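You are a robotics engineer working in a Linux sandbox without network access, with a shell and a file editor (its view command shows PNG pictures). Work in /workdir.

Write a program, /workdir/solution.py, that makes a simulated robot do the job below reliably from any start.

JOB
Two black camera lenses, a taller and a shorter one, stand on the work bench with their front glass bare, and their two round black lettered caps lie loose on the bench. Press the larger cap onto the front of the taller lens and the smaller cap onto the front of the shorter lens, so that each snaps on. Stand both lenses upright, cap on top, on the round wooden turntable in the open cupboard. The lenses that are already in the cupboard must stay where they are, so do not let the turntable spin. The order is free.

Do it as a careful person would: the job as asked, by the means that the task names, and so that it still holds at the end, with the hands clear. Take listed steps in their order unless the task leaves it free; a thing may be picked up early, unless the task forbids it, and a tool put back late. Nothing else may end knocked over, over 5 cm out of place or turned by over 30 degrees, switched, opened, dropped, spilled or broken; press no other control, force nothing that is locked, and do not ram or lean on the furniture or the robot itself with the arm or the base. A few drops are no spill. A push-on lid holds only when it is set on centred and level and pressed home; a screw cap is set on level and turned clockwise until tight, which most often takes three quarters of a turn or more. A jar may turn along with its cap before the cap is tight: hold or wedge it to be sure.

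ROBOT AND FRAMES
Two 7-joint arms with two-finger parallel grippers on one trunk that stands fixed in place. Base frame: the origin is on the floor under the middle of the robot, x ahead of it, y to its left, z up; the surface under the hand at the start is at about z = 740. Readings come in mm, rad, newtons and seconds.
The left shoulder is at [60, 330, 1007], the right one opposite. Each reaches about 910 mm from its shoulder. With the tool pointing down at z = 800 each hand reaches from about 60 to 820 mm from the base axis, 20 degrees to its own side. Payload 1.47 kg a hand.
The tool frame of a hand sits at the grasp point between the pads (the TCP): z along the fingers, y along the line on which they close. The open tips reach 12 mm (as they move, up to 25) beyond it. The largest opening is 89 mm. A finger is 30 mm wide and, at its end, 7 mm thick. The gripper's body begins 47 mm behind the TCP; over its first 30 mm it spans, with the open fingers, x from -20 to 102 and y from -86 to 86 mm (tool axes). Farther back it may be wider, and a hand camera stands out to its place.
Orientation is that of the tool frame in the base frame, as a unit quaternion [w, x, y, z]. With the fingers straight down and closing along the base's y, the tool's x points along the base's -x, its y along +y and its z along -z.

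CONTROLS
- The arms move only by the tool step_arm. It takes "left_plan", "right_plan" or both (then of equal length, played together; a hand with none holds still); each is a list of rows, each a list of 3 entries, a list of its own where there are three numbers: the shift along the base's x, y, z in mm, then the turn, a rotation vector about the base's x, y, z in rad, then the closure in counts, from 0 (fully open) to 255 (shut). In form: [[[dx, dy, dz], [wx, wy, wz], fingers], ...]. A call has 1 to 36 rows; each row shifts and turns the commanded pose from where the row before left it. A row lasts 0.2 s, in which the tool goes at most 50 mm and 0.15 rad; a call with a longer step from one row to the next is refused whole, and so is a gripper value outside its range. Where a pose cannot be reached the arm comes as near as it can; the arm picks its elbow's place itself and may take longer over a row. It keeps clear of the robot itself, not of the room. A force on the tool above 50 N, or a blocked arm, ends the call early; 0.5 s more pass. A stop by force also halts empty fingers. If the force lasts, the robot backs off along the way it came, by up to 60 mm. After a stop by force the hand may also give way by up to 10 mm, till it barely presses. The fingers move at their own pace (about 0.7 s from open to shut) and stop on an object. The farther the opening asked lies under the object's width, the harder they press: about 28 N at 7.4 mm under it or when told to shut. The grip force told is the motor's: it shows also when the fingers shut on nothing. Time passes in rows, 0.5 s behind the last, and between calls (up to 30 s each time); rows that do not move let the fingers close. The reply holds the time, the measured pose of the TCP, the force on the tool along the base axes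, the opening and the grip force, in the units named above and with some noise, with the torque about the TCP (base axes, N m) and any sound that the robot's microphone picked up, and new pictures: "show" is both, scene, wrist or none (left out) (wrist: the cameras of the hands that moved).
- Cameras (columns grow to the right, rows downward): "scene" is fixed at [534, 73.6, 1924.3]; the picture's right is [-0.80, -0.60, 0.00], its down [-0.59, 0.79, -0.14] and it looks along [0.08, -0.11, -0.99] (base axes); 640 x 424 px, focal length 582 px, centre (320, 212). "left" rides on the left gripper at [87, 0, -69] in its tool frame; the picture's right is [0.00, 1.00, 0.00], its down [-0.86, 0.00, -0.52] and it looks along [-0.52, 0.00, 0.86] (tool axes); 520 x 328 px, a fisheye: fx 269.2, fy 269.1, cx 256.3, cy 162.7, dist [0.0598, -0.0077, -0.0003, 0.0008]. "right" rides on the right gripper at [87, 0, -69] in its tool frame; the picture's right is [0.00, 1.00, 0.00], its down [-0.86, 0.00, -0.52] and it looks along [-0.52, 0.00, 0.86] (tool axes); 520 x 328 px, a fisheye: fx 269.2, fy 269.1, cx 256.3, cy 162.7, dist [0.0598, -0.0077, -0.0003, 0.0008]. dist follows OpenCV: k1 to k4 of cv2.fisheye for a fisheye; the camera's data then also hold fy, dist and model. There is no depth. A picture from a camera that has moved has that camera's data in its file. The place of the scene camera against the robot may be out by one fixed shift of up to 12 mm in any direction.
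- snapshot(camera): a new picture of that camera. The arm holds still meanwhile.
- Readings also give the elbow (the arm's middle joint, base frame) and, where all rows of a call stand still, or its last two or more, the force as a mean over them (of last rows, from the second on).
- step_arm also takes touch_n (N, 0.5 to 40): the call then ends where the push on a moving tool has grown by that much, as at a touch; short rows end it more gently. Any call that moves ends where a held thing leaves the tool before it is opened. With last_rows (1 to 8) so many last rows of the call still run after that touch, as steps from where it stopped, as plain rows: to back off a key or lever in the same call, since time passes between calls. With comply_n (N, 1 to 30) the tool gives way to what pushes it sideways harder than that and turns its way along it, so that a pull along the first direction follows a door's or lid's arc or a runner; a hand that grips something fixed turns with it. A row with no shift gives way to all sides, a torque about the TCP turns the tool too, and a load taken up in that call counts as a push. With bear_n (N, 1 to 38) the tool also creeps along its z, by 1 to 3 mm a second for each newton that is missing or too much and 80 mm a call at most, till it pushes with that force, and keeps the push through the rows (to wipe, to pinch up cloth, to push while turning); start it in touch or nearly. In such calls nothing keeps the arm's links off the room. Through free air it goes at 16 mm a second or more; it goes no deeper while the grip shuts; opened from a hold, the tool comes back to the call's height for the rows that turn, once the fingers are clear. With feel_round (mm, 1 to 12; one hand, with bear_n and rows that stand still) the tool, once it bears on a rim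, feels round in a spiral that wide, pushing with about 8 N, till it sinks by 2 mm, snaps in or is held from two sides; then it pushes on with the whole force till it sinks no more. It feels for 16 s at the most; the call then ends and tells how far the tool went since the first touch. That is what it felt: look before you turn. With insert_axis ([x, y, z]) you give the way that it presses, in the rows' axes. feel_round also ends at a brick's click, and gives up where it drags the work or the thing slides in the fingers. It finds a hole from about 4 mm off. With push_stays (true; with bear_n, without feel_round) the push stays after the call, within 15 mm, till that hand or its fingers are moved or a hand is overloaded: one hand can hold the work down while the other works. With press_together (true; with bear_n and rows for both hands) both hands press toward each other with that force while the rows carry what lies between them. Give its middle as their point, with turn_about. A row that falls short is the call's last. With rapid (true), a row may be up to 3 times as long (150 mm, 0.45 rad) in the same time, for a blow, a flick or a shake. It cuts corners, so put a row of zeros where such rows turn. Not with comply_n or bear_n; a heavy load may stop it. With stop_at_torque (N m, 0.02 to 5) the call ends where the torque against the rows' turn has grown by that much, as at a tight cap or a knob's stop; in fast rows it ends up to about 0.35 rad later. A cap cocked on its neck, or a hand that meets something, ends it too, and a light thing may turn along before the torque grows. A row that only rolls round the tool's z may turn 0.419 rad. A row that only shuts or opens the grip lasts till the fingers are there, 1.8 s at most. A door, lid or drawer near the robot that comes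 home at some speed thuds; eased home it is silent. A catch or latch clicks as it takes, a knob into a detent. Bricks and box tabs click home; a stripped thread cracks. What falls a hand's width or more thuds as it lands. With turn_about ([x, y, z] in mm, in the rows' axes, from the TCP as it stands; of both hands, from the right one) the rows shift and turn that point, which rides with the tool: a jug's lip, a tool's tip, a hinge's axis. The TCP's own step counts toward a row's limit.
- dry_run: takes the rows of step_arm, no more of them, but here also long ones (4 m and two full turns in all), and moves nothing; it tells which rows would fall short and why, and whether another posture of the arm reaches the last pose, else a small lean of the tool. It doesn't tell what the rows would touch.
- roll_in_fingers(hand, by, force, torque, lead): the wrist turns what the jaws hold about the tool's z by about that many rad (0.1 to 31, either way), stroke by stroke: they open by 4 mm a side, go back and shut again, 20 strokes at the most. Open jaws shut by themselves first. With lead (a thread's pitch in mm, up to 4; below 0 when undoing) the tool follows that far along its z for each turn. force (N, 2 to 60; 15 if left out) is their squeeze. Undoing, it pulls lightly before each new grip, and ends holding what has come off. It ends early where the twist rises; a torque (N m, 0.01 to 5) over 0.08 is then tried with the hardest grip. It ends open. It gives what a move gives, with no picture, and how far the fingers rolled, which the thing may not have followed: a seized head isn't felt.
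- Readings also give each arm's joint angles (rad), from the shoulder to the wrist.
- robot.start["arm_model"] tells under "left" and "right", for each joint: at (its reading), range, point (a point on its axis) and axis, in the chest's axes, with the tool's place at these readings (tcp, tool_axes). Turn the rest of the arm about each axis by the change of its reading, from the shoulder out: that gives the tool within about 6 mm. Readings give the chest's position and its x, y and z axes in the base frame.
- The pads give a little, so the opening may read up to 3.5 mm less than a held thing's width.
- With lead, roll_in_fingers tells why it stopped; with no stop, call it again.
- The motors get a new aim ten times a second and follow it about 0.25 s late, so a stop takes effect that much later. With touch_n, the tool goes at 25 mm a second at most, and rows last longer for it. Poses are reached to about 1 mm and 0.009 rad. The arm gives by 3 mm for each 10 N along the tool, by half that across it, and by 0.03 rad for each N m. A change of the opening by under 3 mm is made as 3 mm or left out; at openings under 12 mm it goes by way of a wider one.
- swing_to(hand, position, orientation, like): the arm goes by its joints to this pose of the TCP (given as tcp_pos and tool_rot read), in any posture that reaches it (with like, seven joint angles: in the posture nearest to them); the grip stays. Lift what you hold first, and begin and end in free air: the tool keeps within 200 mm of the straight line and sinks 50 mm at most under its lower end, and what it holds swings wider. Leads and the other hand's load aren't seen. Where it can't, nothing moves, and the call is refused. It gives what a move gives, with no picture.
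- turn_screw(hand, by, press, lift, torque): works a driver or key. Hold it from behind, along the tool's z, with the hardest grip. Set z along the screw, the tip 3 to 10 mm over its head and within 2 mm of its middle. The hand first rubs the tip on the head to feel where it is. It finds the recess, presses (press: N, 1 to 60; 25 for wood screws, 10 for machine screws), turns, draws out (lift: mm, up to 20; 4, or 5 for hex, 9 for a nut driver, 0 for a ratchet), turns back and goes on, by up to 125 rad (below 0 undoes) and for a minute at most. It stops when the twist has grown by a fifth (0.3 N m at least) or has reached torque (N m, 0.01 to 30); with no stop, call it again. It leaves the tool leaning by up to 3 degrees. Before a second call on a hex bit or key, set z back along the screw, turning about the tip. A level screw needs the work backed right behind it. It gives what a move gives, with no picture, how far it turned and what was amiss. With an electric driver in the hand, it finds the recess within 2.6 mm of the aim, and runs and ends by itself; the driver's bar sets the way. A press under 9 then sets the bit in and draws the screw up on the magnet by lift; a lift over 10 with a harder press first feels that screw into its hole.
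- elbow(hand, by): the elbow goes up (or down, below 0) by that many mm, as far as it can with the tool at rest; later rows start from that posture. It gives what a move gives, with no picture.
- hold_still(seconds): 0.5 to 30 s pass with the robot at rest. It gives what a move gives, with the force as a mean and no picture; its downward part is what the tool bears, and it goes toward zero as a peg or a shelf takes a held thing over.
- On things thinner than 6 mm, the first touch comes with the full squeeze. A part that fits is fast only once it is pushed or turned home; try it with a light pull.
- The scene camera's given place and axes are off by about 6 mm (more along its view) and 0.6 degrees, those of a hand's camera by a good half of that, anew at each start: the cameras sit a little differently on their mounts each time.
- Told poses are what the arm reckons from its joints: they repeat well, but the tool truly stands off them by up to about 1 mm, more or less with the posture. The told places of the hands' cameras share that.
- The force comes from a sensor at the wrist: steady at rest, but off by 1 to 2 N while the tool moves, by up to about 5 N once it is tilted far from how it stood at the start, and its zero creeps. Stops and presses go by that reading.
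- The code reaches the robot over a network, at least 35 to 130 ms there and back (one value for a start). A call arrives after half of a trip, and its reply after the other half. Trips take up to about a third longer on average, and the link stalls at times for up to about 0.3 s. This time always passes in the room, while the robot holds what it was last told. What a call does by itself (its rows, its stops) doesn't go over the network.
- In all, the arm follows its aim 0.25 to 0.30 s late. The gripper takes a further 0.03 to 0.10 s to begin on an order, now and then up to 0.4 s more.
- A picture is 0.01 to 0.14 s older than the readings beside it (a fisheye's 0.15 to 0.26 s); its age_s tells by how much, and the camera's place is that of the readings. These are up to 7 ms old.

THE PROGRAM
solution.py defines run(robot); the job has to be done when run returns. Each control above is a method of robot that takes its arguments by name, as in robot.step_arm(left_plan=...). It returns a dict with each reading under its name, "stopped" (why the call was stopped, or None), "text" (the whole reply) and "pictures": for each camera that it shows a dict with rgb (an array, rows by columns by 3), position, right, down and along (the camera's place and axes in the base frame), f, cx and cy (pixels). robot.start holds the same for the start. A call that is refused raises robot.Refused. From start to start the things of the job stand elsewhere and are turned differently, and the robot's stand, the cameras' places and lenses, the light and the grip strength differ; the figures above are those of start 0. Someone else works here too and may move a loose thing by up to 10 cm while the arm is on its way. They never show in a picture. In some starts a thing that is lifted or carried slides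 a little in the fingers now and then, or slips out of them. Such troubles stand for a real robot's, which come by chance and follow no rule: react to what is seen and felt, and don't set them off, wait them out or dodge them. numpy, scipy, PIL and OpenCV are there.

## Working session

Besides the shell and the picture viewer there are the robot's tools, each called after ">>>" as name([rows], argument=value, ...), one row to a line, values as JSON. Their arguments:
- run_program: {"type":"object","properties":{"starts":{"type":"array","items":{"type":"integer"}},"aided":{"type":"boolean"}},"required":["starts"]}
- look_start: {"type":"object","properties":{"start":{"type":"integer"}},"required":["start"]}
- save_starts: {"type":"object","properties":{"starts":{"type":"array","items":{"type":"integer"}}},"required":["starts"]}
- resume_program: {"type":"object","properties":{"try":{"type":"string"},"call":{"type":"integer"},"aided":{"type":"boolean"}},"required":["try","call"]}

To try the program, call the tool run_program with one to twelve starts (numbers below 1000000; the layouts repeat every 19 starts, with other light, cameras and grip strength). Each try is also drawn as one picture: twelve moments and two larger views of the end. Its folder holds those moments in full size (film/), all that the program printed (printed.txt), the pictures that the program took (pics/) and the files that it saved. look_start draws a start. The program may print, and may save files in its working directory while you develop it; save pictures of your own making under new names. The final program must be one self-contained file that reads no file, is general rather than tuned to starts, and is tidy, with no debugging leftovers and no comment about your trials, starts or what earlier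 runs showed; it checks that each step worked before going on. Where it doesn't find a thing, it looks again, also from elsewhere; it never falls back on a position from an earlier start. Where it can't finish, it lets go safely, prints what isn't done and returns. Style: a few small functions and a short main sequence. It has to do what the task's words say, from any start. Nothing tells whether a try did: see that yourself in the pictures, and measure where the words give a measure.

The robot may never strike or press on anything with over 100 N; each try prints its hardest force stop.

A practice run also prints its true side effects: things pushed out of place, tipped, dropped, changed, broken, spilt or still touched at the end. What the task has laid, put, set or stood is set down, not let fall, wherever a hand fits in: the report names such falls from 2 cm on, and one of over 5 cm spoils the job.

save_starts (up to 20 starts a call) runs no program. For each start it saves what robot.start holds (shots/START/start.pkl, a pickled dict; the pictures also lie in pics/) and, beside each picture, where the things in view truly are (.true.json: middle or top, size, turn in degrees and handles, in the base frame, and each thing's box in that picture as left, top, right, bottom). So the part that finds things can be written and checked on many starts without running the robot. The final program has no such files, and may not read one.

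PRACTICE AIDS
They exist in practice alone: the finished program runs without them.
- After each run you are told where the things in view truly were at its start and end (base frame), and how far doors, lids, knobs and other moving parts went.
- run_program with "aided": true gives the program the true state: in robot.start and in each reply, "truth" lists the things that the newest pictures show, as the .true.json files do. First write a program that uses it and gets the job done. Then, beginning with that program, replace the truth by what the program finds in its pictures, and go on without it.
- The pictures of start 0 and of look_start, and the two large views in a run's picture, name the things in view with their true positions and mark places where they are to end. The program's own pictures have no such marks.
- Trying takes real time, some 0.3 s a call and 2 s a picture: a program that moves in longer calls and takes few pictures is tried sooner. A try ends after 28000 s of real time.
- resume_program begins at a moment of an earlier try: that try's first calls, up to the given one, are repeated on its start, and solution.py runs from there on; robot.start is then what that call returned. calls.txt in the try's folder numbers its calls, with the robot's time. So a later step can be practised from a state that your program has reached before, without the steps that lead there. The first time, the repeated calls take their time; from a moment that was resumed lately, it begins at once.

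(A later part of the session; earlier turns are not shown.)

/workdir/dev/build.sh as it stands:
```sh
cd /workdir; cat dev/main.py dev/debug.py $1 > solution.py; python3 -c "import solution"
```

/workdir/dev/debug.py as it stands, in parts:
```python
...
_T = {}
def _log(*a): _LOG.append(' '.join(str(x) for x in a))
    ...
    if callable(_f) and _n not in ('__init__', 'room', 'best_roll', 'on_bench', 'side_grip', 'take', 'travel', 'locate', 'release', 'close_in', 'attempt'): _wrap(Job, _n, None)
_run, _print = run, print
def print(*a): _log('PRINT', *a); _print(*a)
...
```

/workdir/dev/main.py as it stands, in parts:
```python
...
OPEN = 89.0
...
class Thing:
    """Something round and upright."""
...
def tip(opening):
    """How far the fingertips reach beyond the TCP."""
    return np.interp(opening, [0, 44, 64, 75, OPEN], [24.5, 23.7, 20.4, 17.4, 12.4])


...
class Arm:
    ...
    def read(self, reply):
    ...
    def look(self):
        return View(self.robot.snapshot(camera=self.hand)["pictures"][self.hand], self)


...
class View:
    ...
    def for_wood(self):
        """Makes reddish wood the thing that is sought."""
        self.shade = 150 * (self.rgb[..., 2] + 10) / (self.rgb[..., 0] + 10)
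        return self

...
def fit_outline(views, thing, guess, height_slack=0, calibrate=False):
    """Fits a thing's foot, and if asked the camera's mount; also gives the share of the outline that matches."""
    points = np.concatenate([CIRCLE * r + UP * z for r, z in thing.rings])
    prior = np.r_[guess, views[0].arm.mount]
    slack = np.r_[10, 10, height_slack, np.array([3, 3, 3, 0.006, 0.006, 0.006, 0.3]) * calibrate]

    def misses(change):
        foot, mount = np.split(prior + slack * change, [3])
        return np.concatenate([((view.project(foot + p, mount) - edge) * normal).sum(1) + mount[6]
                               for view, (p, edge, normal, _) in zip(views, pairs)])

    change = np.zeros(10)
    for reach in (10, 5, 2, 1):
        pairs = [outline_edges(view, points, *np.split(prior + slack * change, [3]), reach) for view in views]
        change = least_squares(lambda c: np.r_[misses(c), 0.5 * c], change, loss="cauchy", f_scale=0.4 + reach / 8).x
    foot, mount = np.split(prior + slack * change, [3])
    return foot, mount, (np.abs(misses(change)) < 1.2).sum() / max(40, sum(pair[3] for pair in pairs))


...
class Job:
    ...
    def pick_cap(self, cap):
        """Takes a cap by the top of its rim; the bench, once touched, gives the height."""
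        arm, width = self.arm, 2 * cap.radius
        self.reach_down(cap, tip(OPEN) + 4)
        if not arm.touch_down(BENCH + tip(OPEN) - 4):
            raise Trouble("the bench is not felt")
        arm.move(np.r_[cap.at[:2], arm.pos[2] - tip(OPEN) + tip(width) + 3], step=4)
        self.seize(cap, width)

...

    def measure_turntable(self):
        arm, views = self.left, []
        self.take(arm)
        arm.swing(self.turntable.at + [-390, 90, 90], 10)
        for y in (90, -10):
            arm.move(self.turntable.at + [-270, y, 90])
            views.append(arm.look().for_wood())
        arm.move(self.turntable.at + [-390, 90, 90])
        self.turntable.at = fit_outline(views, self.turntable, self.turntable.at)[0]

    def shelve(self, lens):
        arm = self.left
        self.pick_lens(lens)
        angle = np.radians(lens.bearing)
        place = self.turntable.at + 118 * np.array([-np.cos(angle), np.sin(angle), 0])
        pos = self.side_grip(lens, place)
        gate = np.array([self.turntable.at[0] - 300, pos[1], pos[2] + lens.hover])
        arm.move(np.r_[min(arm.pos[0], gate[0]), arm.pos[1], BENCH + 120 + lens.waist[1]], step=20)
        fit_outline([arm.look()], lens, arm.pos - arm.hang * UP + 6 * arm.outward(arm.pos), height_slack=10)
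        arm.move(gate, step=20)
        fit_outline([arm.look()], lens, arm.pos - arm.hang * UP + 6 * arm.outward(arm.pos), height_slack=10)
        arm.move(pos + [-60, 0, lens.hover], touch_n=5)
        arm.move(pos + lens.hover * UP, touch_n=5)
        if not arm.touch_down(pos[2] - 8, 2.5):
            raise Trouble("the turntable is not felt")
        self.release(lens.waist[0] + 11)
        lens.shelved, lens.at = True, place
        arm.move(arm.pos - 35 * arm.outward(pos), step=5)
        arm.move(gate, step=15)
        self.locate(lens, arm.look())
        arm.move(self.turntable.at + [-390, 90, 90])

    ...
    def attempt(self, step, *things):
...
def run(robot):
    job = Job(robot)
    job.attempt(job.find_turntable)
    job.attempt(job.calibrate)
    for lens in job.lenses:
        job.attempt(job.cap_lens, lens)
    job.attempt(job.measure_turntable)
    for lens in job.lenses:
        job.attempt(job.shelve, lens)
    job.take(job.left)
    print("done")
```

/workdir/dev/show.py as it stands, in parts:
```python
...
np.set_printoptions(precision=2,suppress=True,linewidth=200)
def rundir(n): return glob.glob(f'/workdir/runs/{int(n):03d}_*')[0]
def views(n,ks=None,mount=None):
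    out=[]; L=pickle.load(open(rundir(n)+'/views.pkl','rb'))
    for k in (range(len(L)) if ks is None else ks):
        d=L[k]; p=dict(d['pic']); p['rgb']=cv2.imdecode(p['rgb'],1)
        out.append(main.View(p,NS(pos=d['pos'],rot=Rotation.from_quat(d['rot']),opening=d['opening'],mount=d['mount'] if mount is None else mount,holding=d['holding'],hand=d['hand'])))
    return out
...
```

```bash
cd /workdir && awk '/== pick_cap/{f=1} f' runs/013_start0/log.txt | cut -c1-190 | head -60
```

```text
== pick_cap  larger cap
== reach_down  larger cap 
    roll 65 room 17
#30 58.3 step_ l [518.8  57.9 905.9] F [0.1, 0.0, 0.1] M [-0.01, 0.01, 0.01] op 89.0 0.1 q [0.59, 0.27, -0.06, 1.88, 0.02, 0.99, -1.15]
#31 look 11
    fit larger cap [11] [518.7  60.1 740. ] d [0.  0.9 0. ] match 0.91  
#32 64.5 step_ l [519.   60.5 775.2] F [0.1, 0.4, -0.2] M [-0.07, 0.01, 0.01] op 89.0 0.0 q [0.56, 0.48, -0.04, 1.99, 0.03, 0.67, -1.16]
#33 66.5 step_ l [518.5  59.3 756.3] F [0.3, 0.2, -0.3] M [-0.04, 0.04, 0.0] op 89.0 0.1 q [0.59, 0.53, -0.06, 1.98, 0.05, 0.64, -1.16]
#34 68.4 step_ l [519.2  59.4 752.9] F [-0.1, 0.4, 0.6] M [-0.06, 0.01, 0.0] op 89.0 0.4 q [0.59, 0.54, -0.06, 1.98, 0.05, 0.63, -1.16]
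    >> touch
#35 69.8 step_ l [518.2  60.8 761. ] F [0.3, -0.1, -0.4] M [0.0, 0.04, 0.0] op 89.0 0.0 q [0.59, 0.51, -0.06, 2.0, 0.05, 0.63, -1.17]
== seize  larger cap 
#36 71.3 step_ l [518.1  60.4 761.5] F [0.1, -0.1, 0.8] M [-0.08, 0.02, 0.01] op 73.3 27.8 q [0.58, 0.51, -0.05, 2.0, 0.05, 0.64, -1.18]
== lay_cap  taller lens
    roll 0 room 42
#37 73.7 step_ l [518.   60.6 904.4] F [0.0, 0.2, -0.2] M [-0.04, -0.01, 0.0] op 73.3 27.7 q [0.58, 0.26, -0.05, 1.9, 0.01, 0.98, -1.14]
#38 77.3 step_ l [575.2 148.6 928.8] F [0.1, -0.1, -0.1] M [0.01, 0.01, 0.01] op 62.1 0.1 q [0.56, 0.3, -0.24, 1.78, 0.08, 1.07, -0.05]
    >> stopped in row 14 (left hand): the held thing left the tool; the commanded pose is now the measured one
PRINT cap_lens: the left hand did not get to [576. 149. 929.]: stopped in row 14 (left hand): the held thing left the tool; the commanded pose is now the measured one
== let_go 
#39 78.8 step_ l [575.2 148.5 928.8] F [0.1, -0.1, -0.1] M [0.01, 0.02, 0.0] op 89.0 0.1 q [0.56, 0.3, -0.24, 1.78, 0.08, 1.07, -0.05]
== cap_lens  taller lens
== survey  taller lens larger cap
#40 81.6 step_ l [ 430.3  169.  1050. ] F [0.1, 0.3, -0.2] M [-0.05, -0.02, -0.01] op 89.0 0.1 q [0.55, -0.69, -0.13, 2.65, -0.16, 0.58, 0.13]
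#41 82.7 swing l [ 429.5  169.3 1049.6] F [0.0, 0.1, 0.1] M [-0.03, 0.0, 0.0] op 89.0 0.0 q [0.41, -0.69, -0.0, 2.65, -0.01, 0.57, 0.01]
#42 83.8 step_ l [ 430.7  170.3 1050.1] F [0.1, 0.2, 0.0] M [-0.03, 0.0, 0.0] op 89.0 0.1 q [0.42, -0.69, -0.01, 2.65, -0.01, 0.58, 0.01]
#43 look 12
#44 85.9 step_ l [ 520.1   49.5 1049.8] F [-0.1, 0.3, -0.3] M [-0.06, -0.04, -0.01] op 89.0 0.1 q [0.5, -0.19, 0.04, 2.26, 0.01, 0.46, -0.01]
#45 look 13
#46 88.1 step_ l [ 389.6  -89.7 1050.8] F [0.3, 0.6, -0.3] M [-0.09, 0.02, -0.04] op 89.0 0.0 q [0.69, -0.21, 0.21, 2.27, 0.09, 0.46, -0.07]
#47 look 14
    discs 38.6 0.74@618,134 0.35@472,156 0.33@524,-24 0.28@628,378
    discs 34.4 0.67@530,-20 0.54@466,160 0.42@648,402 0.38@614,132
    discs 37.2 0.84@664,452 0.83@456,178 0.49@542,-96 0.44@530,-28
    discs 32.2 0.76@538,-102 0.60@662,450 0.55@460,176 0.46@506,-400
    fit larger cap [12, 13, 14] [663.9 452.5 740. ] d [-0.1  0.5  0. ] match 1.00  
    letter 1.0 [664.  452.  746.5] [12, 13, 14]
    fit larger cap [12, 13, 14] [454.7 177.5 740. ] d [-1.3 -0.5  0. ] match 1.00  
    letter 1.4 [456.  178.  746.5] [12, 13, 14]
    fit smaller cap [12, 13, 14] [ 538.5 -100.5  740. ] d [0.5 1.5 0. ] match 0.89  
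    letter 25.3 [ 538.  -102.   746.5] [12, 13, 14]
    fit taller lens [12, 13, 14] [618.1 134.4 740. ] d [0.1 0.4 0. ] match 0.81  
    fit shorter lens [12, 13, 14] [529.5 -20.4 740. ] d [-0.5 -0.4  0. ] match 0.81  
#48 91.8 step_ l [ 539.9  150.6 1049.1] F [0.5, 0.4, 0.0] M [-0.06, 0.06, -0.03] op 89.0 0.1 q [0.37, -0.28, -0.01, 2.35, 0.01, 0.46, -0.0]
#49 look 15
#50 94.2 step_ l [ 350.3   49.7 1050.2] F [0.2, 0.5, -0.5] M [-0.09, -0.01, -0.03] op 89.0 0.1 q [0.66, -0.69, 0.1, 2.65, 0.13, 0.58, -0.09]
#51 look 16
#52 96.6 step_ l [ 500.2 -119.6 1050.1] F [0.2, 0.2, -0.4] M [-0.05, -0.01, -0.01] op 89.0 0.1 q [0.62, 0.11, 0.19, 1.93, -0.04, 0.49, 0.02]
#53 look 17
    discs 38.6 0.74@618,134 0.31@546,-2 0.31@602,104 0.28@538,-34
    discs 34.4 0.65@530,-20 0.49@654,414 0.45@470,172 0.37@790,182
    discs 37.2 0.81@664,450 0.75@454,176 0.48@534,-104 0.45@546,-26
    discs 32.2 0.79@538,-102 0.54@662,448 0.53@454,172 0.42@550,-28
    fit larger cap [15, 16, 17] [664.3 452.5 740. ] d [0.3 2.5 0. ] match 1.00  
    letter 1.5 [664.  450.  746.5] [15, 16, 17]
    fit smaller cap [15, 16, 17] [ 538.3 -100.9  740. ] d [0.3 1.1 0. ] match 0.92  
    letter 27.0 [ 538.  -102.   746.5] [15, 16, 17]
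    fit larger cap [15, 16, 17] [454.5 177.3 740. ] d [0.5 1.3 0. ] match 1.00  
    letter 1.8 [454.  176.  746.5] [15, 16, 17]
    fit taller lens [15, 16, 17] [618.3 134.  740. ] d [ 0.3 -0.   0. ] match 0.92  
```

```bash
cd /workdir && cat > /tmp/a.py <<'E'
import re
s=open('dev/show.py').read()
s=s.replace("def rundir(n): return glob.glob(f'/workdir/runs/{int(n):03d}_*')[0]","def rundir(n):\n    n,_,s=str(n).partition('s'); return glob.glob(f'/workdir/runs/{int(n):03d}_start{s or \"*\"}')[0]")
open('dev/show.py','w').write(s)
E
python3 /tmp/a.py; python3 dev/show.py 3 0.8 13s0:11,12,13 13s1:18,19,25,26,32,33; grep ' T ' runs/013_start0/log.txt; grep -c . runs/013_start0/calls.txt
```

```text
    T ultra-wide lens [530.0, -20.0, 771.0] 0
    T wide-angle lens [619.0, 135.0, 792.0] 0
    T wide-angle lens front cap [519.0, 60.0, 744.0] 0
    T ultra-wide lens front cap [539.0, -100.0, 744.0] 0
80
```

View /workdir/pics/m.png

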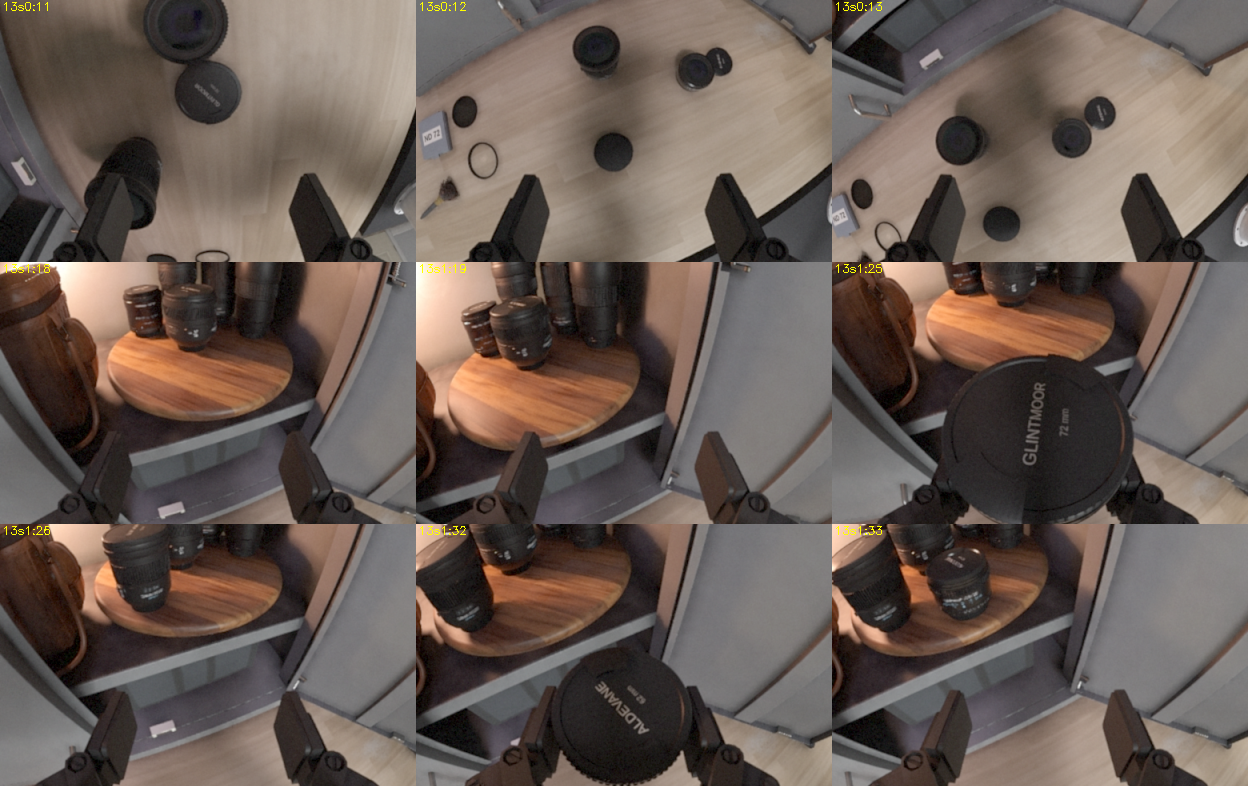

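```bash
cd /workdir && cat > /tmp/a.py <<'E'
import sys; sys.path.insert(0,'dev')
from show import *
from main import *
m=views('13s1',[18])[0].arm.mount
m0=views('13s0',[12])[0].arm.mount
sets=[(views('13s1',[18,19]),1),(views('13s1',[0,1],m),1),(views('13s0',[0,1],m0),1),(views(12,[6,7]),-49)]
for rings in ([(160,0),(165,-4),(166,-10),(163,-18)],[(164,0),(169,-5),(170,-10),(167,-20)],[(166,0),(171,-5),(171,-14),(167,-20)],[(166,0),(171,-5),(171,-14),(167,-24)],[(170,0),(174,-5),(174,-14),(170,-20)]):
    print(rings)
    for V,y in sets:
        V=[v.for_wood() for v in V]
        f,_,mt=fit_outline(V,Thing('t',rings),np.array([986.,y,983])); print('  ',f,round(mt,2),end='')
    print()
E
python3 /tmp/a.py
```

```text
[(160, 0), (165, -4), (166, -10), (163, -18)]
   [983.22   1.49 983.  ] 0.56   [979.88   0.26 983.  ] 0.56   [981.8    0.09 983.  ] 0.61   [982.31 -50.21 983.  ] 0.64
[(164, 0), (169, -5), (170, -10), (167, -20)]
   [989.38   0.1  983.  ] 0.55   [987.51  -0.18 983.  ] 0.55   [989.22  -0.72 983.  ] 0.57   [989.33 -51.97 983.  ] 0.56
[(166, 0), (171, -5), (171, -14), (167, -20)]
   [990.01   0.91 983.  ] 0.49   [987.65   0.97 983.  ] 0.51   [989.33   0.75 983.  ] 0.57   [989.84 -51.45 983.  ] 0.53
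[(166, 0), (171, -5), (171, -14), (167, -24)]
   [992.59  -0.64 983.  ] 0.49   [992.51  -0.89 983.  ] 0.57   [994.15  -1.35 983.  ] 0.61   [994.54 -53.68 983.  ] 0.48
[(170, 0), (174, -5), (174, -14), (170, -20)]
   [993.27  -0.24 983.  ] 0.48   [990.93  -0.47 983.  ] 0.49   [992.61  -1.36 983.  ] 0.51   [993.22 -50.25 983.  ] 0.52
```

```bash
cd /workdir && cat > dev/ed.py <<'E'
s=open('/workdir/dev/main.py').read()
def rep(a,b):
    global s
    assert s.count(a)==1,(s.count(a),a)
    s=s.replace(a,b); open('/workdir/dev/main.py','w').write(s)
def cut(a,b,new=''):
    global s
    assert s.count(a)==1,(s.count(a),a)
    i=s.index(a); j=s.index(b,i) if b else len(s); s=s[:i]+new+s[j:]; open('/workdir/dev/main.py','w').write(s)
E
cat > dev/sum.py <<'E'
import sys,glob,re
for d in sorted(glob.glob(f'/workdir/runs/{int(sys.argv[1]):03d}_*'),key=lambda d:int(d.split('start')[1])):
    print('---',d.split('/')[-1]); last={}; call=''; step=''
    for l in open(d+'/log.txt'):
        l=l.rstrip()
        if l.startswith('#'): call=l.split()[0]
        if l.startswith('=='): step=l[3:]
        if l.startswith(('PRINT','    OFF')) or ('>>' in l and not l.endswith(('touch','snap'))) or l.startswith(('== shift','== flip','== stand')): print('  ',call,step,'|',l.strip()[:170])
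E
python3 - <<'E'
import sys; sys.path.insert(0,'dev')
from ed import *
rep("[(160, 0), (165, -4), (166, -10), (163, -18)]","[(165, 0), (170, -5), (170, -12), (167, -21)]")
cut("    def measure_turntable(self):","    def shelve(")
rep("job.attempt(job.measure_turntable)","job.attempt(job.find_turntable)")
rep("    return foot, mount, (np.abs(misses(change)) < 1.2).sum() / max(40, sum(pair[3] for pair in pairs))",
"    hits = np.abs(misses(change)) < (1.2 if mount.any() else 2.5)\n    return foot, mount, hits.sum() / max(40, sum(pair[3] for pair in pairs))")
rep("tip(OPEN) + tip(width) + 3]","tip(OPEN) + tip(width) + 0.7]")
d=open('dev/debug.py').read()
d=d.replace("_run, _print = run, print","""_pc = Job.press_cap
def _press(self, lens):
    if 'truth' in self.arm.robot.start:
        self.arm.look(); n = 'wide-angle lens' if lens.name[0] == 't' else 'ultra-wide lens'
        _log('    OFF cap-lens', np.subtract(_T[n + ' front cap'][0], _T[n][0]), _T[n + ' front cap'][1], 'est-true', (lens.at - _T[n][0])[:2])
    return _pc(self, lens)
Job.press_cap = _press
_run, _print = run, print""")
open('dev/debug.py','w').write(d)
E
sh dev/build.sh
```

```text
(no output)
```

>>> run_program(starts=[0,2,3,6,7,8,11,12,13,14,16,18], aided=true)

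```text
start 0: the program ran to its end; ended at 279 s after 159 calls; force stops 0; side effects: none; picture: runs/014_start0/film.png
truly, at the start (base frame, mm): ultra-wide lens middle [530.0, -20.0, 771.0], turned -90.0 degrees; wide-angle lens middle [619.0, 135.0, 792.0], turned -96.0 degrees; turntable platter top [991.0, 1.0, 983.0], turned -90.0 degrees; cupboard wing latch middle [540.0, -345.0, 1172.0], turned to 90.0 degrees (shut 0.0, open 90.0)
truly, at the end (base frame, mm): ultra-wide lens middle [873.0, -11.0, 1014.0], turned -74.0 degrees; wide-angle lens middle [910.0, 84.0, 1035.0], turned -93.0 degrees; cupboard wing latch middle [540.0, -345.0, 1172.0], turned to 90.0 degrees (shut 0.0, open 90.0); left cupboard door middle [773.0, 389.0, 990.0], turned to 0.0 degrees (shut 0.0, open 125.0); right cupboard door middle [646.0, -255.0, 990.0], turned to 128.0 degrees (shut 0.0, open 128.0); clear uv filter middle [545.0, 445.0, 743.0], turned -80.0 degrees
truly, parts that move: cupboard wing latch turns from 0 (shut) to 90 (open) degrees: 90 at the start, 90 to 90 on the way, 90 at the end; right cupboard door turns from 0 (shut) to 128 (open) degrees: 128 at the start, 128 to 128 on the way, 128 at the end; wide-angle lens focus ring turns from 0 (shut) to 120 (open) degrees: 0 at the start, 0 to 0 on the way, 0 at the end; ultra-wide lens focus ring turns from 0 (shut) to 120 (open) degrees: 0 at the start, 0 to 0 on the way, 0 at the end; ultra-wide lens aperture ring turns from 0 (shut) to 51 (open) degrees: 0 at the start, 0 to 0 on the way, 0 at the end; left cupboard door turns from 0 (shut) to 125 (open) degrees: 0 at the start, 0 to 0 on the way, 0 at the end; reportage lens focus ring turns from 0 (shut) to 120 (open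) degrees: 0 at the start, 0 to 0 on the way, 0 at the end; portrait lens focus ring turns from 0 (shut) to 120 (open) degrees: 0 at the start, 0 to 0 on the way, 0 at the end
done

start 2: the program ran to its end; ended at 307 s after 168 calls; force stops 0; side effects: none; picture: runs/014_start2/film.png
truly, at the start (base frame, mm): ultra-wide lens middle [530.0, -20.0, 771.0], turned -90.0 degrees; wide-angle lens middle [628.0, 131.0, 792.0], turned -166.0 degrees; turntable platter top [991.0, 1.0, 983.0], turned -90.0 degrees; cupboard wing latch middle [540.0, -345.0, 1172.0], turned to 90.0 degrees (shut 0.0, open 90.0); right cupboard door middle [646.0, -255.0, 990.0], turned to 128.0 degrees (shut 0.0, open 128.0)
truly, at the end (base frame, mm): ultra-wide lens middle [874.0, -13.0, 1014.0], turned -75.0 degrees; wide-angle lens middle [910.0, 82.0, 1035.0], turned -162.0 degrees; cupboard wing latch middle [540.0, -345.0, 1172.0], turned to 90.0 degrees (shut 0.0, open 90.0); left cupboard door middle [773.0, 389.0, 990.0], turned to 0.0 degrees (shut 0.0, open 125.0); right cupboard door middle [646.0, -255.0, 990.0], turned to 128.0 degrees (shut 0.0, open 128.0); clear uv filter middle [545.0, 445.0, 743.0], turned -80.0 degrees
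truly, parts that move: cupboard wing latch turns from 0 (shut) to 90 (open) degrees: 90 at the start, 90 to 90 on the way, 90 at the end; right cupboard door turns from 0 (shut) to 128 (open) degrees: 128 at the start, 128 to 128 on the way, 128 at the end; wide-angle lens focus ring turns from 0 (shut) to 120 (open) degrees: 0 at the start, 0 to 0 on the way, 0 at the end; ultra-wide lens focus ring turns from 0 (shut) to 120 (open) degrees: 0 at the start, 0 to 0 on the way, 0 at the end; ultra-wide lens aperture ring turns from 0 (shut) to 51 (open) degrees: 0 at the start, 0 to 0 on the way, 0 at the end; left cupboard door turns from 0 (shut) to 125 (open) degrees: 0 at the start, 0 to 0 on the way, 0 at the end; reportage lens focus switch slides from 0 (shut) to 5 (open) mm: 0 at the start, 0 to 0 on the way, 0 at the end; reportage lens focus ring turns from 0 (shut) to 120 (open) degrees: 0 at the start, 0 to 0 on the way, 0 at the end
calibrate: the shorter lens is not where it was seen
done

start 3: the program ran to its end; ended at 368 s after 206 calls; force stops 0; side effects: none; picture: runs/014_start3/film.png
truly, at the start (base frame, mm): ultra-wide lens middle [530.0, -20.0, 771.0], turned -90.0 degrees; wide-angle lens middle [530.0, 120.0, 792.0], turned -90.0 degrees; turntable platter top [991.0, 1.0, 983.0], turned -90.0 degrees; cupboard wing latch middle [540.0, -345.0, 1172.0], turned to 90.0 degrees (shut 0.0, open 90.0); right cupboard door middle [646.0, -255.0, 990.0], turned to 128.0 degrees (shut 0.0, open 128.0)
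truly, at the end (base frame, mm): ultra-wide lens middle [874.0, -11.0, 1014.0], turned -75.0 degrees; wide-angle lens middle [910.0, 84.0, 1035.0], turned -82.0 degrees; cupboard wing latch middle [540.0, -345.0, 1172.0], turned to 90.0 degrees (shut 0.0, open 90.0); left cupboard door middle [773.0, 389.0, 990.0], turned to 0.0 degrees (shut 0.0, open 125.0); right cupboard door middle [646.0, -255.0, 990.0], turned to 128.0 degrees (shut 0.0, open 128.0); clear uv filter middle [545.0, 445.0, 743.0], turned -80.0 degrees
truly, parts that move: cupboard wing latch turns from 0 (shut) to 90 (open) degrees: 90 at the start, 90 to 90 on the way, 90 at the end; right cupboard door turns from 0 (shut) to 128 (open) degrees: 128 at the start, 128 to 128 on the way, 128 at the end; wide-angle lens focus ring turns from 0 (shut) to 120 (open) degrees: 0 at the start, 0 to 0 on the way, 0 at the end; ultra-wide lens focus ring turns from 0 (shut) to 120 (open) degrees: 0 at the start, 0 to 0 on the way, 0 at the end; ultra-wide lens aperture ring turns from 0 (shut) to 51 (open) degrees: 0 at the start, 0 to 0 on the way, 0 at the end; left cupboard door turns from 0 (shut) to 125 (open) degrees: 0 at the start, 0 to 0 on the way, 0 at the end; reportage lens focus ring turns from 0 (shut) to 120 (open) degrees: 0 at the start, 0 to 0 on the way, 0 at the end; reportage lens focus switch slides from 0 (shut) to 5 (open) mm: 0 at the start, 0 to 0 on the way, 0 at the end
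done

start 6: the program ran to its end; ended at 288 s after 170 calls; force stops 0; side effects: none; picture: runs/014_start6/film.png
truly, at the start (base frame, mm): ultra-wide lens middle [530.0, -20.0, 771.0], turned -90.0 degrees; wide-angle lens middle [467.0, 125.0, 792.0], turned -167.0 degrees; turntable platter top [991.0, 1.0, 983.0], turned -90.0 degrees; cupboard wing latch middle [540.0, -345.0, 1172.0], turned to 90.0 degrees (shut 0.0, open 90.0); right cupboard door middle [646.0, -255.0, 990.0], turned to 128.0 degrees (shut 0.0, open 128.0)
truly, at the end (base frame, mm): ultra-wide lens middle [874.0, -11.0, 1014.0], turned -72.0 degrees; wide-angle lens middle [903.0, 86.0, 1035.0], turned -151.0 degrees; cupboard wing latch middle [540.0, -345.0, 1172.0], turned to 90.0 degrees (shut 0.0, open 90.0); left cupboard door middle [773.0, 389.0, 990.0], turned to 0.0 degrees (shut 0.0, open 125.0); right cupboard door middle [646.0, -255.0, 990.0], turned to 128.0 degrees (shut 0.0, open 128.0); clear uv filter middle [545.0, 445.0, 743.0], turned -80.0 degrees
truly, parts that move: cupboard wing latch turns from 0 (shut) to 90 (open) degrees: 90 at the start, 90 to 90 on the way, 90 at the end; right cupboard door turns from 0 (shut) to 128 (open) degrees: 128 at the start, 128 to 128 on the way, 128 at the end; wide-angle lens focus ring turns from 0 (shut) to 120 (open) degrees: 0 at the start, 0 to 0.4 on the way, 0.4 at the end; ultra-wide lens focus ring turns from 0 (shut) to 120 (open) degrees: 0 at the start, 0 to 0.2 on the way, 0.2 at the end; left cupboard door turns from 0 (shut) to 125 (open) degrees: 0 at the start, 0 to 0 on the way, 0 at the end; portrait lens focus ring turns from 0 (shut) to 120 (open) degrees: 0 at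 the start, 0 to 0 on the way, 0 at the end; wooden turntable turns from 0 (shut) to 360 (open) degrees: -0 at the start, -0.4 to -0 on the way, -0.4 at the end; reportage lens focus switch slides from 0 (shut) to 5 (open) mm: 0 at the start, 0 to 0 on the way, 0 at the end
done

start 7: the program ran to its end; ended at 330 s after 178 calls; force stops 0; side effects: none; picture: runs/014_start7/film.png
truly, at the start (base frame, mm): ultra-wide lens middle [530.0, 30.0, 771.0], turned -90.0 degrees; wide-angle lens middle [530.0, 170.0, 792.0], turned -90.0 degrees; turntable platter top [991.0, 51.0, 983.0], turned -90.0 degrees; cupboard wing latch middle [540.0, -295.0, 1172.0], turned to 90.0 degrees (shut 0.0, open 90.0); right cupboard door middle [646.0, -205.0, 990.0], turned to 128.0 degrees (shut 0.0, open 128.0)
truly, at the end (base frame, mm): ultra-wide lens middle [871.0, 39.0, 1014.0], turned -77.0 degrees; wide-angle lens middle [907.0, 133.0, 1035.0], turned -85.0 degrees; cupboard wing latch middle [540.0, -295.0, 1172.0], turned to 90.0 degrees (shut 0.0, open 90.0); right cupboard door middle [646.0, -205.0, 990.0], turned to 128.0 degrees (shut 0.0, open 128.0); left cupboard door middle [773.0, 439.0, 990.0], turned to 0.0 degrees (shut 0.0, open 125.0)
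truly, parts that move: cupboard wing latch turns from 0 (shut) to 90 (open) degrees: 90 at the start, 90 to 90 on the way, 90 at the end; right cupboard door turns from 0 (shut) to 128 (open) degrees: 128 at the start, 128 to 128 on the way, 128 at the end; wide-angle lens focus ring turns from 0 (shut) to 120 (open) degrees: 0 at the start, 0 to 0 on the way, 0 at the end; ultra-wide lens focus ring turns from 0 (shut) to 120 (open) degrees: 0 at the start, 0 to 0 on the way, 0 at the end; left cupboard door turns from 0 (shut) to 125 (open) degrees: 0 at the start, 0 to 0 on the way, 0 at the end; reportage lens focus ring turns from 0 (shut) to 120 (open) degrees: 0 at the start, 0 to 0 on the way, 0 at the end; portrait lens focus ring turns from 0 (shut) to 120 (open) degrees: 0 at the start, 0 to 0 on the way, 0 at the end; reportage lens focus switch slides from 0 (shut) to 5 (open) mm: 0 at the start, 0 to 0 on the way, 0 at the end
done

start 8: the program ran to its end; ended at 269 s after 159 calls; force stops 0; side effects: none; picture: runs/014_start8/film.png
truly, at the start (base frame, mm): ultra-wide lens middle [530.0, 30.0, 771.0], turned -90.0 degrees; wide-angle lens middle [583.0, 151.0, 792.0], turned 2.0 degrees; turntable platter top [991.0, 51.0, 983.0], turned -90.0 degrees; cupboard wing latch middle [540.0, -295.0, 1172.0], turned to 90.0 degrees (shut 0.0, open 90.0); right cupboard door middle [646.0, -205.0, 990.0], turned to 128.0 degrees (shut 0.0, open 128.0); ultra-wide lens focus ring middle [530.0, 30.0, 787.0], turned to 0.0 degrees (shut 0.0, open 120.0)
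truly, at the end (base frame, mm): ultra-wide lens middle [873.0, 41.0, 1014.0], turned -77.0 degrees; wide-angle lens middle [909.0, 135.0, 1035.0], turned 7.0 degrees; cupboard wing latch middle [540.0, -295.0, 1172.0], turned to 90.0 degrees (shut 0.0, open 90.0); right cupboard door middle [646.0, -205.0, 990.0], turned to 128.0 degrees (shut 0.0, open 128.0); left cupboard door middle [773.0, 439.0, 990.0], turned to 0.0 degrees (shut 0.0, open 125.0); wide-angle lens focus switch middle [874.0, 125.0, 1021.0], slid to 0.0 (shut 0.0, open 5.0)
truly, parts that move: cupboard wing latch turns from 0 (shut) to 90 (open) degrees: 90 at the start, 90 to 90 on the way, 90 at the end; right cupboard door turns from 0 (shut) to 128 (open) degrees: 128 at the start, 128 to 128 on the way, 128 at the end; ultra-wide lens focus ring turns from 0 (shut) to 120 (open) degrees: 0 at the start, 0 to 0 on the way, 0 at the end; wide-angle lens focus ring turns from 0 (shut) to 120 (open) degrees: 0 at the start, 0 to 0 on the way, 0 at the end; ultra-wide lens aperture ring turns from 0 (shut) to 51 (open) degrees: 0 at the start, 0 to 0 on the way, 0 at the end; left cupboard door turns from 0 (shut) to 125 (open) degrees: 0 at the start, 0 to 0 on the way, 0 at the end; reportage lens focus ring turns from 0 (shut) to 120 (open) degrees: 0 at the start, 0 to 0 on the way, 0 at the end; reportage lens focus switch slides from 0 (shut) to 5 (open) mm: 0 at the start, 0 to 0 on the way, 0 at the end
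done

start 11: the program crashed; ended at 103 s after 56 calls; force stops 0; side effects: none; picture: runs/014_start11/film.png
truly, at the start (base frame, mm): ultra-wide lens middle [530.0, -20.0, 771.0], turned -90.0 degrees; wide-angle lens middle [530.0, 120.0, 792.0], turned -90.0 degrees; turntable platter top [991.0, 1.0, 983.0], turned -90.0 degrees; cupboard wing latch middle [540.0, -345.0, 1172.0], turned to 90.0 degrees (shut 0.0, open 90.0); right cupboard door middle [646.0, -255.0, 990.0], turned to 128.0 degrees (shut 0.0, open 128.0); wide-angle lens focus ring middle [530.0, 120.0, 804.0], turned to 0.0 degrees (shut 0.0, open 120.0)
truly, at the end (base frame, mm): 
truly, parts that move: cupboard wing latch turns from 0 (shut) to 90 (open) degrees: 90 at the start, 90 to 90 on the way, 90 at the end; right cupboard door turns from 0 (shut) to 128 (open) degrees: 128 at the start, 128 to 128 on the way, 128 at the end; wide-angle lens focus ring turns from 0 (shut) to 120 (open) degrees: 0 at the start, 0 to 0 on the way, 0 at the end
Traceback (most recent call last):
  File "solution.py", line 679, in run
    try: _run(_Spy(robot))
         ~~~~^^^^^^^^^^^^^
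  File "solution.py", line 613, in run
    job.attempt(job.cap_lens, lens)
    ~~~~~~~~~~~^^^^^^^^^^^^^^^^^^^^
  File "solution.py", line 601, in attempt
    return step(*things)
  File "solution.py", line 652, in g
    r = f(*a, **k)
  File "solution.py", line 531, in cap_lens
    self.press_cap(lens)
    ~~~~~~~~~~~~~~^^^^^^
  File "solution.py", line 673, in _press
    _log('    OFF cap-lens', np.subtract(_T[n + ' front cap'][0], _T[n][0]), _T[n + ' front cap'][1], 'est-true', (lens.at - _T[n][0])[:2])
                                         ~~^^^^^^^^^^^^^^^^^^
KeyError: 'wide-angle lens front cap'

start 12: the program ran to its end; ended at 77 s after 45 calls; force stops 0; side effects: none; picture: runs/014_start12/film.png
truly, at the start (base frame, mm): ultra-wide lens middle [530.0, -70.0, 771.0], turned -90.0 degrees; wide-angle lens middle [530.0, 70.0, 792.0], turned -90.0 degrees; turntable platter top [991.0, -49.0, 983.0], turned -90.0 degrees; cupboard wing latch middle [540.0, -395.0, 1172.0], turned to 90.0 degrees (shut 0.0, open 90.0)
truly, at the end (base frame, mm): 
truly, parts that move: cupboard wing latch turns from 0 (shut) to 90 (open) degrees: 90 at the start, 90 to 90 on the way, 90 at the end; right cupboard door turns from 0 (shut) to 128 (open) degrees: 128 at the start, 128 to 128 on the way, 128 at the end; wide-angle lens focus ring turns from 0 (shut) to 120 (open) degrees: 0 at the start, 0 to 0 on the way, 0 at the end; ultra-wide lens focus ring turns from 0 (shut) to 120 (open) degrees: 0 at the start, 0 to 0 on the way, 0 at the end; left cupboard door turns from 0 (shut) to 125 (open) degrees: 0 at the start, 0 to 0 on the way, 0 at the end; ultra-wide lens aperture ring turns from 0 (shut) to 51 (open) degrees: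 0 at the start, 0 to 0 on the way, 0 at the end; reportage lens focus switch slides from 0 (shut) to 5 (open) mm: 0 at the start, 0 to 0 on the way, 0 at the end; reportage lens focus ring turns from 0 (shut) to 120 (open) degrees: 0 at the start, 0 to 0 on the way, 0 at the end
calibrate: the taller lens is not where it was seen
calibrate: the taller lens is not where it was seen
calibrate: the taller lens is not where it was seen
TROUBLE gave up

start 13: the program ran to its end; ended at 316 s after 182 calls; force stops 0; side effects: none; picture: runs/014_start13/film.png
truly, at the start (base frame, mm): ultra-wide lens middle [530.0, -20.0, 771.0], turned -90.0 degrees; wide-angle lens middle [530.0, 120.0, 792.0], turned -90.0 degrees; turntable platter top [991.0, 1.0, 983.0], turned -90.0 degrees; cupboard wing latch middle [540.0, -345.0, 1172.0], turned to 90.0 degrees (shut 0.0, open 90.0); right cupboard door middle [646.0, -255.0, 990.0], turned to 128.0 degrees (shut 0.0, open 128.0)
truly, at the end (base frame, mm): ultra-wide lens middle [875.0, -12.0, 1014.0], turned -77.0 degrees; wide-angle lens middle [910.0, 84.0, 1035.0], turned -81.0 degrees; cupboard wing latch middle [540.0, -345.0, 1172.0], turned to 90.0 degrees (shut 0.0, open 90.0); left cupboard door middle [773.0, 389.0, 990.0], turned to 0.0 degrees (shut 0.0, open 125.0); right cupboard door middle [646.0, -255.0, 990.0], turned to 128.0 degrees (shut 0.0, open 128.0); clear uv filter middle [545.0, 445.0, 743.0], turned -80.0 degrees
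truly, parts that move: cupboard wing latch turns from 0 (shut) to 90 (open) degrees: 90 at the start, 90 to 90 on the way, 90 at the end; right cupboard door turns from 0 (shut) to 128 (open) degrees: 128 at the start, 128 to 128 on the way, 128 at the end; wide-angle lens focus ring turns from 0 (shut) to 120 (open) degrees: 0 at the start, 0 to 0 on the way, 0 at the end; ultra-wide lens focus ring turns from 0 (shut) to 120 (open) degrees: 0 at the start, 0 to 0 on the way, 0 at the end; ultra-wide lens aperture ring turns from 0 (shut) to 51 (open) degrees: 0 at the start, 0 to 0 on the way, 0 at the end; left cupboard door turns from 0 (shut) to 125 (open) degrees: 0 at the start, 0 to 0 on the way, 0 at the end; reportage lens focus ring turns from 0 (shut) to 120 (open) degrees: 0 at the start, 0 to 0 on the way, 0 at the end; reportage lens focus switch slides from 0 (shut) to 5 (open) mm: 0 at the start, 0 to 0 on the way, 0 at the end
done

start 14: the program ran to its end; ended at 385 s after 221 calls; force stops 0; side effects: none; picture: runs/014_start14/film.png
truly, at the start (base frame, mm): ultra-wide lens middle [530.0, -70.0, 771.0], turned -90.0 degrees; wide-angle lens middle [530.0, 70.0, 792.0], turned -90.0 degrees; turntable platter top [991.0, -49.0, 983.0], turned -90.0 degrees; cupboard wing latch middle [540.0, -395.0, 1172.0], turned to 90.0 degrees (shut 0.0, open 90.0); right cupboard door middle [646.0, -305.0, 990.0], turned to 128.0 degrees (shut 0.0, open 128.0)
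truly, at the end (base frame, mm): ultra-wide lens middle [875.0, -64.0, 1014.0], turned -75.0 degrees; wide-angle lens middle [907.0, 32.0, 1035.0], turned -81.0 degrees; cupboard wing latch middle [540.0, -395.0, 1172.0], turned to 90.0 degrees (shut 0.0, open 90.0); left cupboard door middle [773.0, 339.0, 990.0], turned to 0.0 degrees (shut 0.0, open 125.0); clear uv filter middle [545.0, 395.0, 743.0], turned -80.0 degrees; right cupboard door middle [646.0, -305.0, 990.0], turned to 128.0 degrees (shut 0.0, open 128.0)
truly, parts that move: cupboard wing latch turns from 0 (shut) to 90 (open) degrees: 90 at the start, 90 to 90 on the way, 90 at the end; right cupboard door turns from 0 (shut) to 128 (open) degrees: 128 at the start, 128 to 128 on the way, 128 at the end; wide-angle lens focus ring turns from 0 (shut) to 120 (open) degrees: 0 at the start, 0 to 0.1 on the way, 0.1 at the end; ultra-wide lens focus ring turns from 0 (shut) to 120 (open) degrees: 0 at the start, 0 to 0 on the way, 0 at the end; left cupboard door turns from 0 (shut) to 125 (open) degrees: 0 at the start, 0 to 0 on the way, 0 at the end; reportage lens focus ring turns from 0 (shut) to 120 (open) degrees: 0 at the start, 0 to 0 on the way, 0 at the end; reportage lens focus switch slides from 0 (shut) to 5 (open) mm: 0 at the start, 0 to 0 on the way, 0 at the end; leather bag lid turns from 0 (shut) to 130 (open) degrees: -0 at the start, -0 to -0 on the way, -0 at the end
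cap_lens: the smaller cap is not felt on the lens
done

start 16: the program ran to its end; ended at 320 s after 179 calls; force stops 0; side effects: none; picture: runs/014_start16/film.png
truly, at the start (base frame, mm): ultra-wide lens middle [530.0, 30.0, 771.0], turned -90.0 degrees; wide-angle lens middle [530.0, 170.0, 792.0], turned -90.0 degrees; turntable platter top [991.0, 51.0, 983.0], turned -90.0 degrees; cupboard wing latch middle [540.0, -295.0, 1172.0], turned to 90.0 degrees (shut 0.0, open 90.0)
truly, at the end (base frame, mm): ultra-wide lens middle [871.0, 38.0, 1014.0], turned -77.0 degrees; wide-angle lens middle [906.0, 134.0, 1035.0], turned -85.0 degrees; cupboard wing latch middle [540.0, -295.0, 1172.0], turned to 90.0 degrees (shut 0.0, open 90.0); right cupboard door middle [646.0, -205.0, 990.0], turned to 128.0 degrees (shut 0.0, open 128.0); left cupboard door middle [773.0, 439.0, 990.0], turned to 0.0 degrees (shut 0.0, open 125.0)
truly, parts that move: cupboard wing latch turns from 0 (shut) to 90 (open) degrees: 90 at the start, 90 to 90 on the way, 90 at the end; right cupboard door turns from 0 (shut) to 128 (open) degrees: 128 at the start, 128 to 128 on the way, 128 at the end; wide-angle lens focus ring turns from 0 (shut) to 120 (open) degrees: 0 at the start, 0 to 0 on the way, 0 at the end; ultra-wide lens focus ring turns from 0 (shut) to 120 (open) degrees: 0 at the start, 0 to 0 on the way, 0 at the end; ultra-wide lens aperture ring turns from 0 (shut) to 51 (open) degrees: 0 at the start, 0 to 0 on the way, 0 at the end; left cupboard door turns from 0 (shut) to 125 (open) degrees: 0 at the start, 0 to 0 on the way, 0 at the end; portrait lens focus ring turns from 0 (shut) to 120 (open) degrees: 0 at the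 start, 0 to 0 on the way, 0 at the end; reportage lens focus switch slides from 0 (shut) to 5 (open) mm: 0 at the start, 0 to 0 on the way, 0 at the end
done

start 18: the program ran to its end; ended at 292 s after 166 calls; force stops 0; side effects: none; picture: runs/014_start18/film.png
truly, at the start (base frame, mm): ultra-wide lens middle [530.0, 30.0, 771.0], turned -90.0 degrees; wide-angle lens middle [461.0, 177.0, 792.0], turned -134.0 degrees; turntable platter top [991.0, 51.0, 983.0], turned -90.0 degrees; cupboard wing latch middle [540.0, -295.0, 1172.0], turned to 90.0 degrees (shut 0.0, open 90.0); wide-angle lens focus ring middle [461.0, 177.0, 804.0], turned to 0.0 degrees (shut 0.0, open 120.0)
truly, at the end (base frame, mm): ultra-wide lens middle [873.0, 40.0, 1014.0], turned -77.0 degrees; wide-angle lens middle [910.0, 135.0, 1035.0], turned -127.0 degrees; cupboard wing latch middle [540.0, -295.0, 1172.0], turned to 90.0 degrees (shut 0.0, open 90.0); right cupboard door middle [646.0, -205.0, 990.0], turned to 128.0 degrees (shut 0.0, open 128.0); left cupboard door middle [773.0, 439.0, 990.0], turned to 0.0 degrees (shut 0.0, open 125.0)
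truly, parts that move: cupboard wing latch turns from 0 (shut) to 90 (open) degrees: 90 at the start, 90 to 90 on the way, 90 at the end; wide-angle lens focus ring turns from 0 (shut) to 120 (open) degrees: 0 at the start, 0 to 0.1 on the way, 0.1 at the end; right cupboard door turns from 0 (shut) to 128 (open) degrees: 128 at the start, 128 to 128 on the way, 128 at the end; ultra-wide lens focus ring turns from 0 (shut) to 120 (open) degrees: 0 at the start, 0 to 0 on the way, 0 at the end; ultra-wide lens aperture ring turns from 0 (shut) to 51 (open) degrees: 0 at the start, 0 to 0 on the way, 0 at the end; left cupboard door turns from 0 (shut) to 125 (open) degrees: 0 at the start, 0 to 0 on the way, 0 at the end; wooden turntable turns from 0 (shut) to 360 (open) degrees: -0 at the start, -0 to -0 on the way, -0 at the end; reportage lens focus switch slides from 0 (shut) to 5 (open) mm: 0 at the start, 0 to 0 on the way, 0 at the end
done
```

```bash
cd /workdir; cp dev/main.py dev/main_v2.py; python3 dev/sum.py 14; grep -h MOUNT runs/014*/log.txt | sed 's/.*match/match/; s/array//g; s/np.float64//' | cut -c1-90
```

```text
--- 014_start0
   #45 lay_cap  taller lens | OFF cap-lens [-100.  -75.  -48.] 0 est-true [-0.6 -0.5]
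   #84 lay_cap  shorter lens | OFF cap-lens [ 0.  1. 29.] 0 est-true [-0.6  0.6]
   #159 seize  shorter lens | PRINT done
--- 014_start2
   #18 survey | PRINT calibrate: the shorter lens is not where it was seen
   #58 lay_cap  taller lens | OFF cap-lens [-98. -71. -48.] 0 est-true [-1.5 -0.3]
   #95 lay_cap  shorter lens | OFF cap-lens [-1.  0. 29.] 0 est-true [-2.5  1.2]
   #168 seize  shorter lens | PRINT done
--- 014_start3
   #29 shift  taller lens | == shift  taller lens
   #56 lay_cap  taller lens | OFF cap-lens [ 73. -40. -48.] 0 est-true [-39.7  41.5]
   #116 lay_cap  shorter lens | OFF cap-lens [ 0.  0. 29.] 0 est-true [0.2 0.5]
   #146 shift  taller lens | == shift  taller lens
   #206 seize  shorter lens | PRINT done
--- 014_start6
   #45 lay_cap  taller lens | OFF cap-lens [ 0.  1. 50.] 0 est-true [ 0.  -0.3]
   #82 lay_cap  shorter lens | OFF cap-lens [ 0.  0. 29.] 0 est-true [-0.  0.]
   #110 shift  taller lens | == shift  taller lens
   #170 seize  shorter lens | PRINT done
--- 014_start7
   #29 shift  taller lens | == shift  taller lens
   #56 lay_cap  taller lens | OFF cap-lens [ 27. -60. -48.] 0 est-true [-59.   40.3]
   #92 lay_cap  shorter lens | OFF cap-lens [ 0.  0. 29.] 0 est-true [-0.   0.2]
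   #118 shift  taller lens | == shift  taller lens
   #178 seize  shorter lens | PRINT done
--- 014_start8
   #45 lay_cap  taller lens | OFF cap-lens [-42.  15. 124.] 1 est-true [0.6 0.7]
   #84 lay_cap  shorter lens | OFF cap-lens [-1.  0. 29.] 0 est-true [-1.4  0.6]
   #159 seize  shorter lens | PRINT done
--- 014_start11
   #29 shift  taller lens | == shift  taller lens
   #48 lay_cap  taller lens | >> stopped in row 5 (left hand): the held thing left the tool; the commanded pose is now the measured one
--- 014_start12
   #18 survey | PRINT calibrate: the taller lens is not where it was seen
   #31 survey | PRINT calibrate: the taller lens is not where it was seen
   #44 survey | PRINT calibrate: the taller lens is not where it was seen
   #45 let_go | PRINT TROUBLE gave up
--- 014_start13
   #29 shift  taller lens | == shift  taller lens
   #56 lay_cap  taller lens | OFF cap-lens [ 30. -60. -48.] 0 est-true [-19.7  58.4]
   #93 lay_cap  shorter lens | OFF cap-lens [ 0.  1. 29.] 0 est-true [0.5 0.1]
   #122 shift  taller lens | == shift  taller lens
   #182 seize  shorter lens | PRINT done
--- 014_start14
   #29 shift  taller lens | == shift  taller lens
   #56 lay_cap  taller lens | OFF cap-lens [102. -79. -48.] 0 est-true [-0.2 -0.1]
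   #106 lay_cap  shorter lens | >> stopped in row 8 (right hand): the held thing left the tool; the commanded pose is now the measured one
   #114 lay_cap  shorter lens | OFF cap-lens [101. -11. -27.] 0 est-true [ 0.7 -1. ]
   #118 press_cap  shorter lens | PRINT cap_lens: the smaller cap is not felt on the lens
   #145 lay_cap  shorter lens | OFF cap-lens [ 0.  0. 29.] 0 est-true [1.3 0.4]
   #221 seize  shorter lens | PRINT done
--- 014_start16
   #29 shift  taller lens | == shift  taller lens
   #56 lay_cap  taller lens | OFF cap-lens [ 23. -60. -48.] 0 est-true [-61.4  38.5]
   #93 lay_cap  shorter lens | OFF cap-lens [ 0.  0. 29.] 0 est-true [-0.5 -0.7]
   #119 shift  taller lens | == shift  taller lens
   #179 seize  shorter lens | PRINT done
--- 014_start18
   #45 lay_cap  taller lens | OFF cap-lens [-42.  16. 123.] 1 est-true [-0.7 -0.5]
   #80 lay_cap  shorter lens | OFF cap-lens [ 0.  0. 29.] 0 est-true [-0.8 -0.4]
   #106 shift  taller lens | == shift  taller lens
   #166 seize  shorter lens | PRINT done
match 0.68 ('MOUNT', ([-3.4, -1.5,  5.3]), ([-1.4, -0.2, -2.1]), (-0.07)) 
match 0.79 ('MOUNT', ([ 2. ,  0.2, -2.5]), ([ 7. , -4.2,  0.9]), (-0.62)) 
match 0.79 ('MOUNT', ([-2.1,  1.7,  0. ]), ([-2.1, -0.9, -2.7]), (-0.2)) 
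match 0.75 ('MOUNT', ([-0.5,  1.8, -1.8]), ([-0. , -6.6, -2.2]), (-0.07)) 
match 0.84 ('MOUNT', ([ 0.1, -2.1,  5.4]), ([ 6.6, -3.3,  0.5]), (-0.29)) 
match 0.79 ('MOUNT', ([ 1.3, -1.3,  0.1]), ([ 4. , -0.2,  2. ]), (-0.74)) 
match 0.84 ('MOUNT', ([ 2. ,  2.1, -3. ]), ([1.5, 0.4, 3.6]), (-0.17)) 
match 0.68 ('MOUNT', ([-1.3,  3.6, -5. ]), ([-3.2, -1.3, -2.9]), (-0.14)) 
match 0.80 ('MOUNT', ([1.5, 2.3, 5.1]), ([ 1.1, -0.9,  3.5]), (-0.37)) 
match 0.81 ('MOUNT', ([ 0.5, -2.4,  1. ]), ([ 0.5, -6. ,  5.8]), (0.07)) 
match 0.88 ('MOUNT', ([-5.1, -1.6, -4.1]), ([ 1.8, -4. ,  1.3]), (-0.41)) 
match 0.79 ('MOUNT', ([-3. , -0.5,  2.4]), ([ 4.8, -3.1, -0.1]), (-0.51)) 
match 0.82 ('MOUNT', ([ 3.6, -0.7,  4.6]), ([ 1.3, -4.1,  6.1]), (-0.33)) 
```

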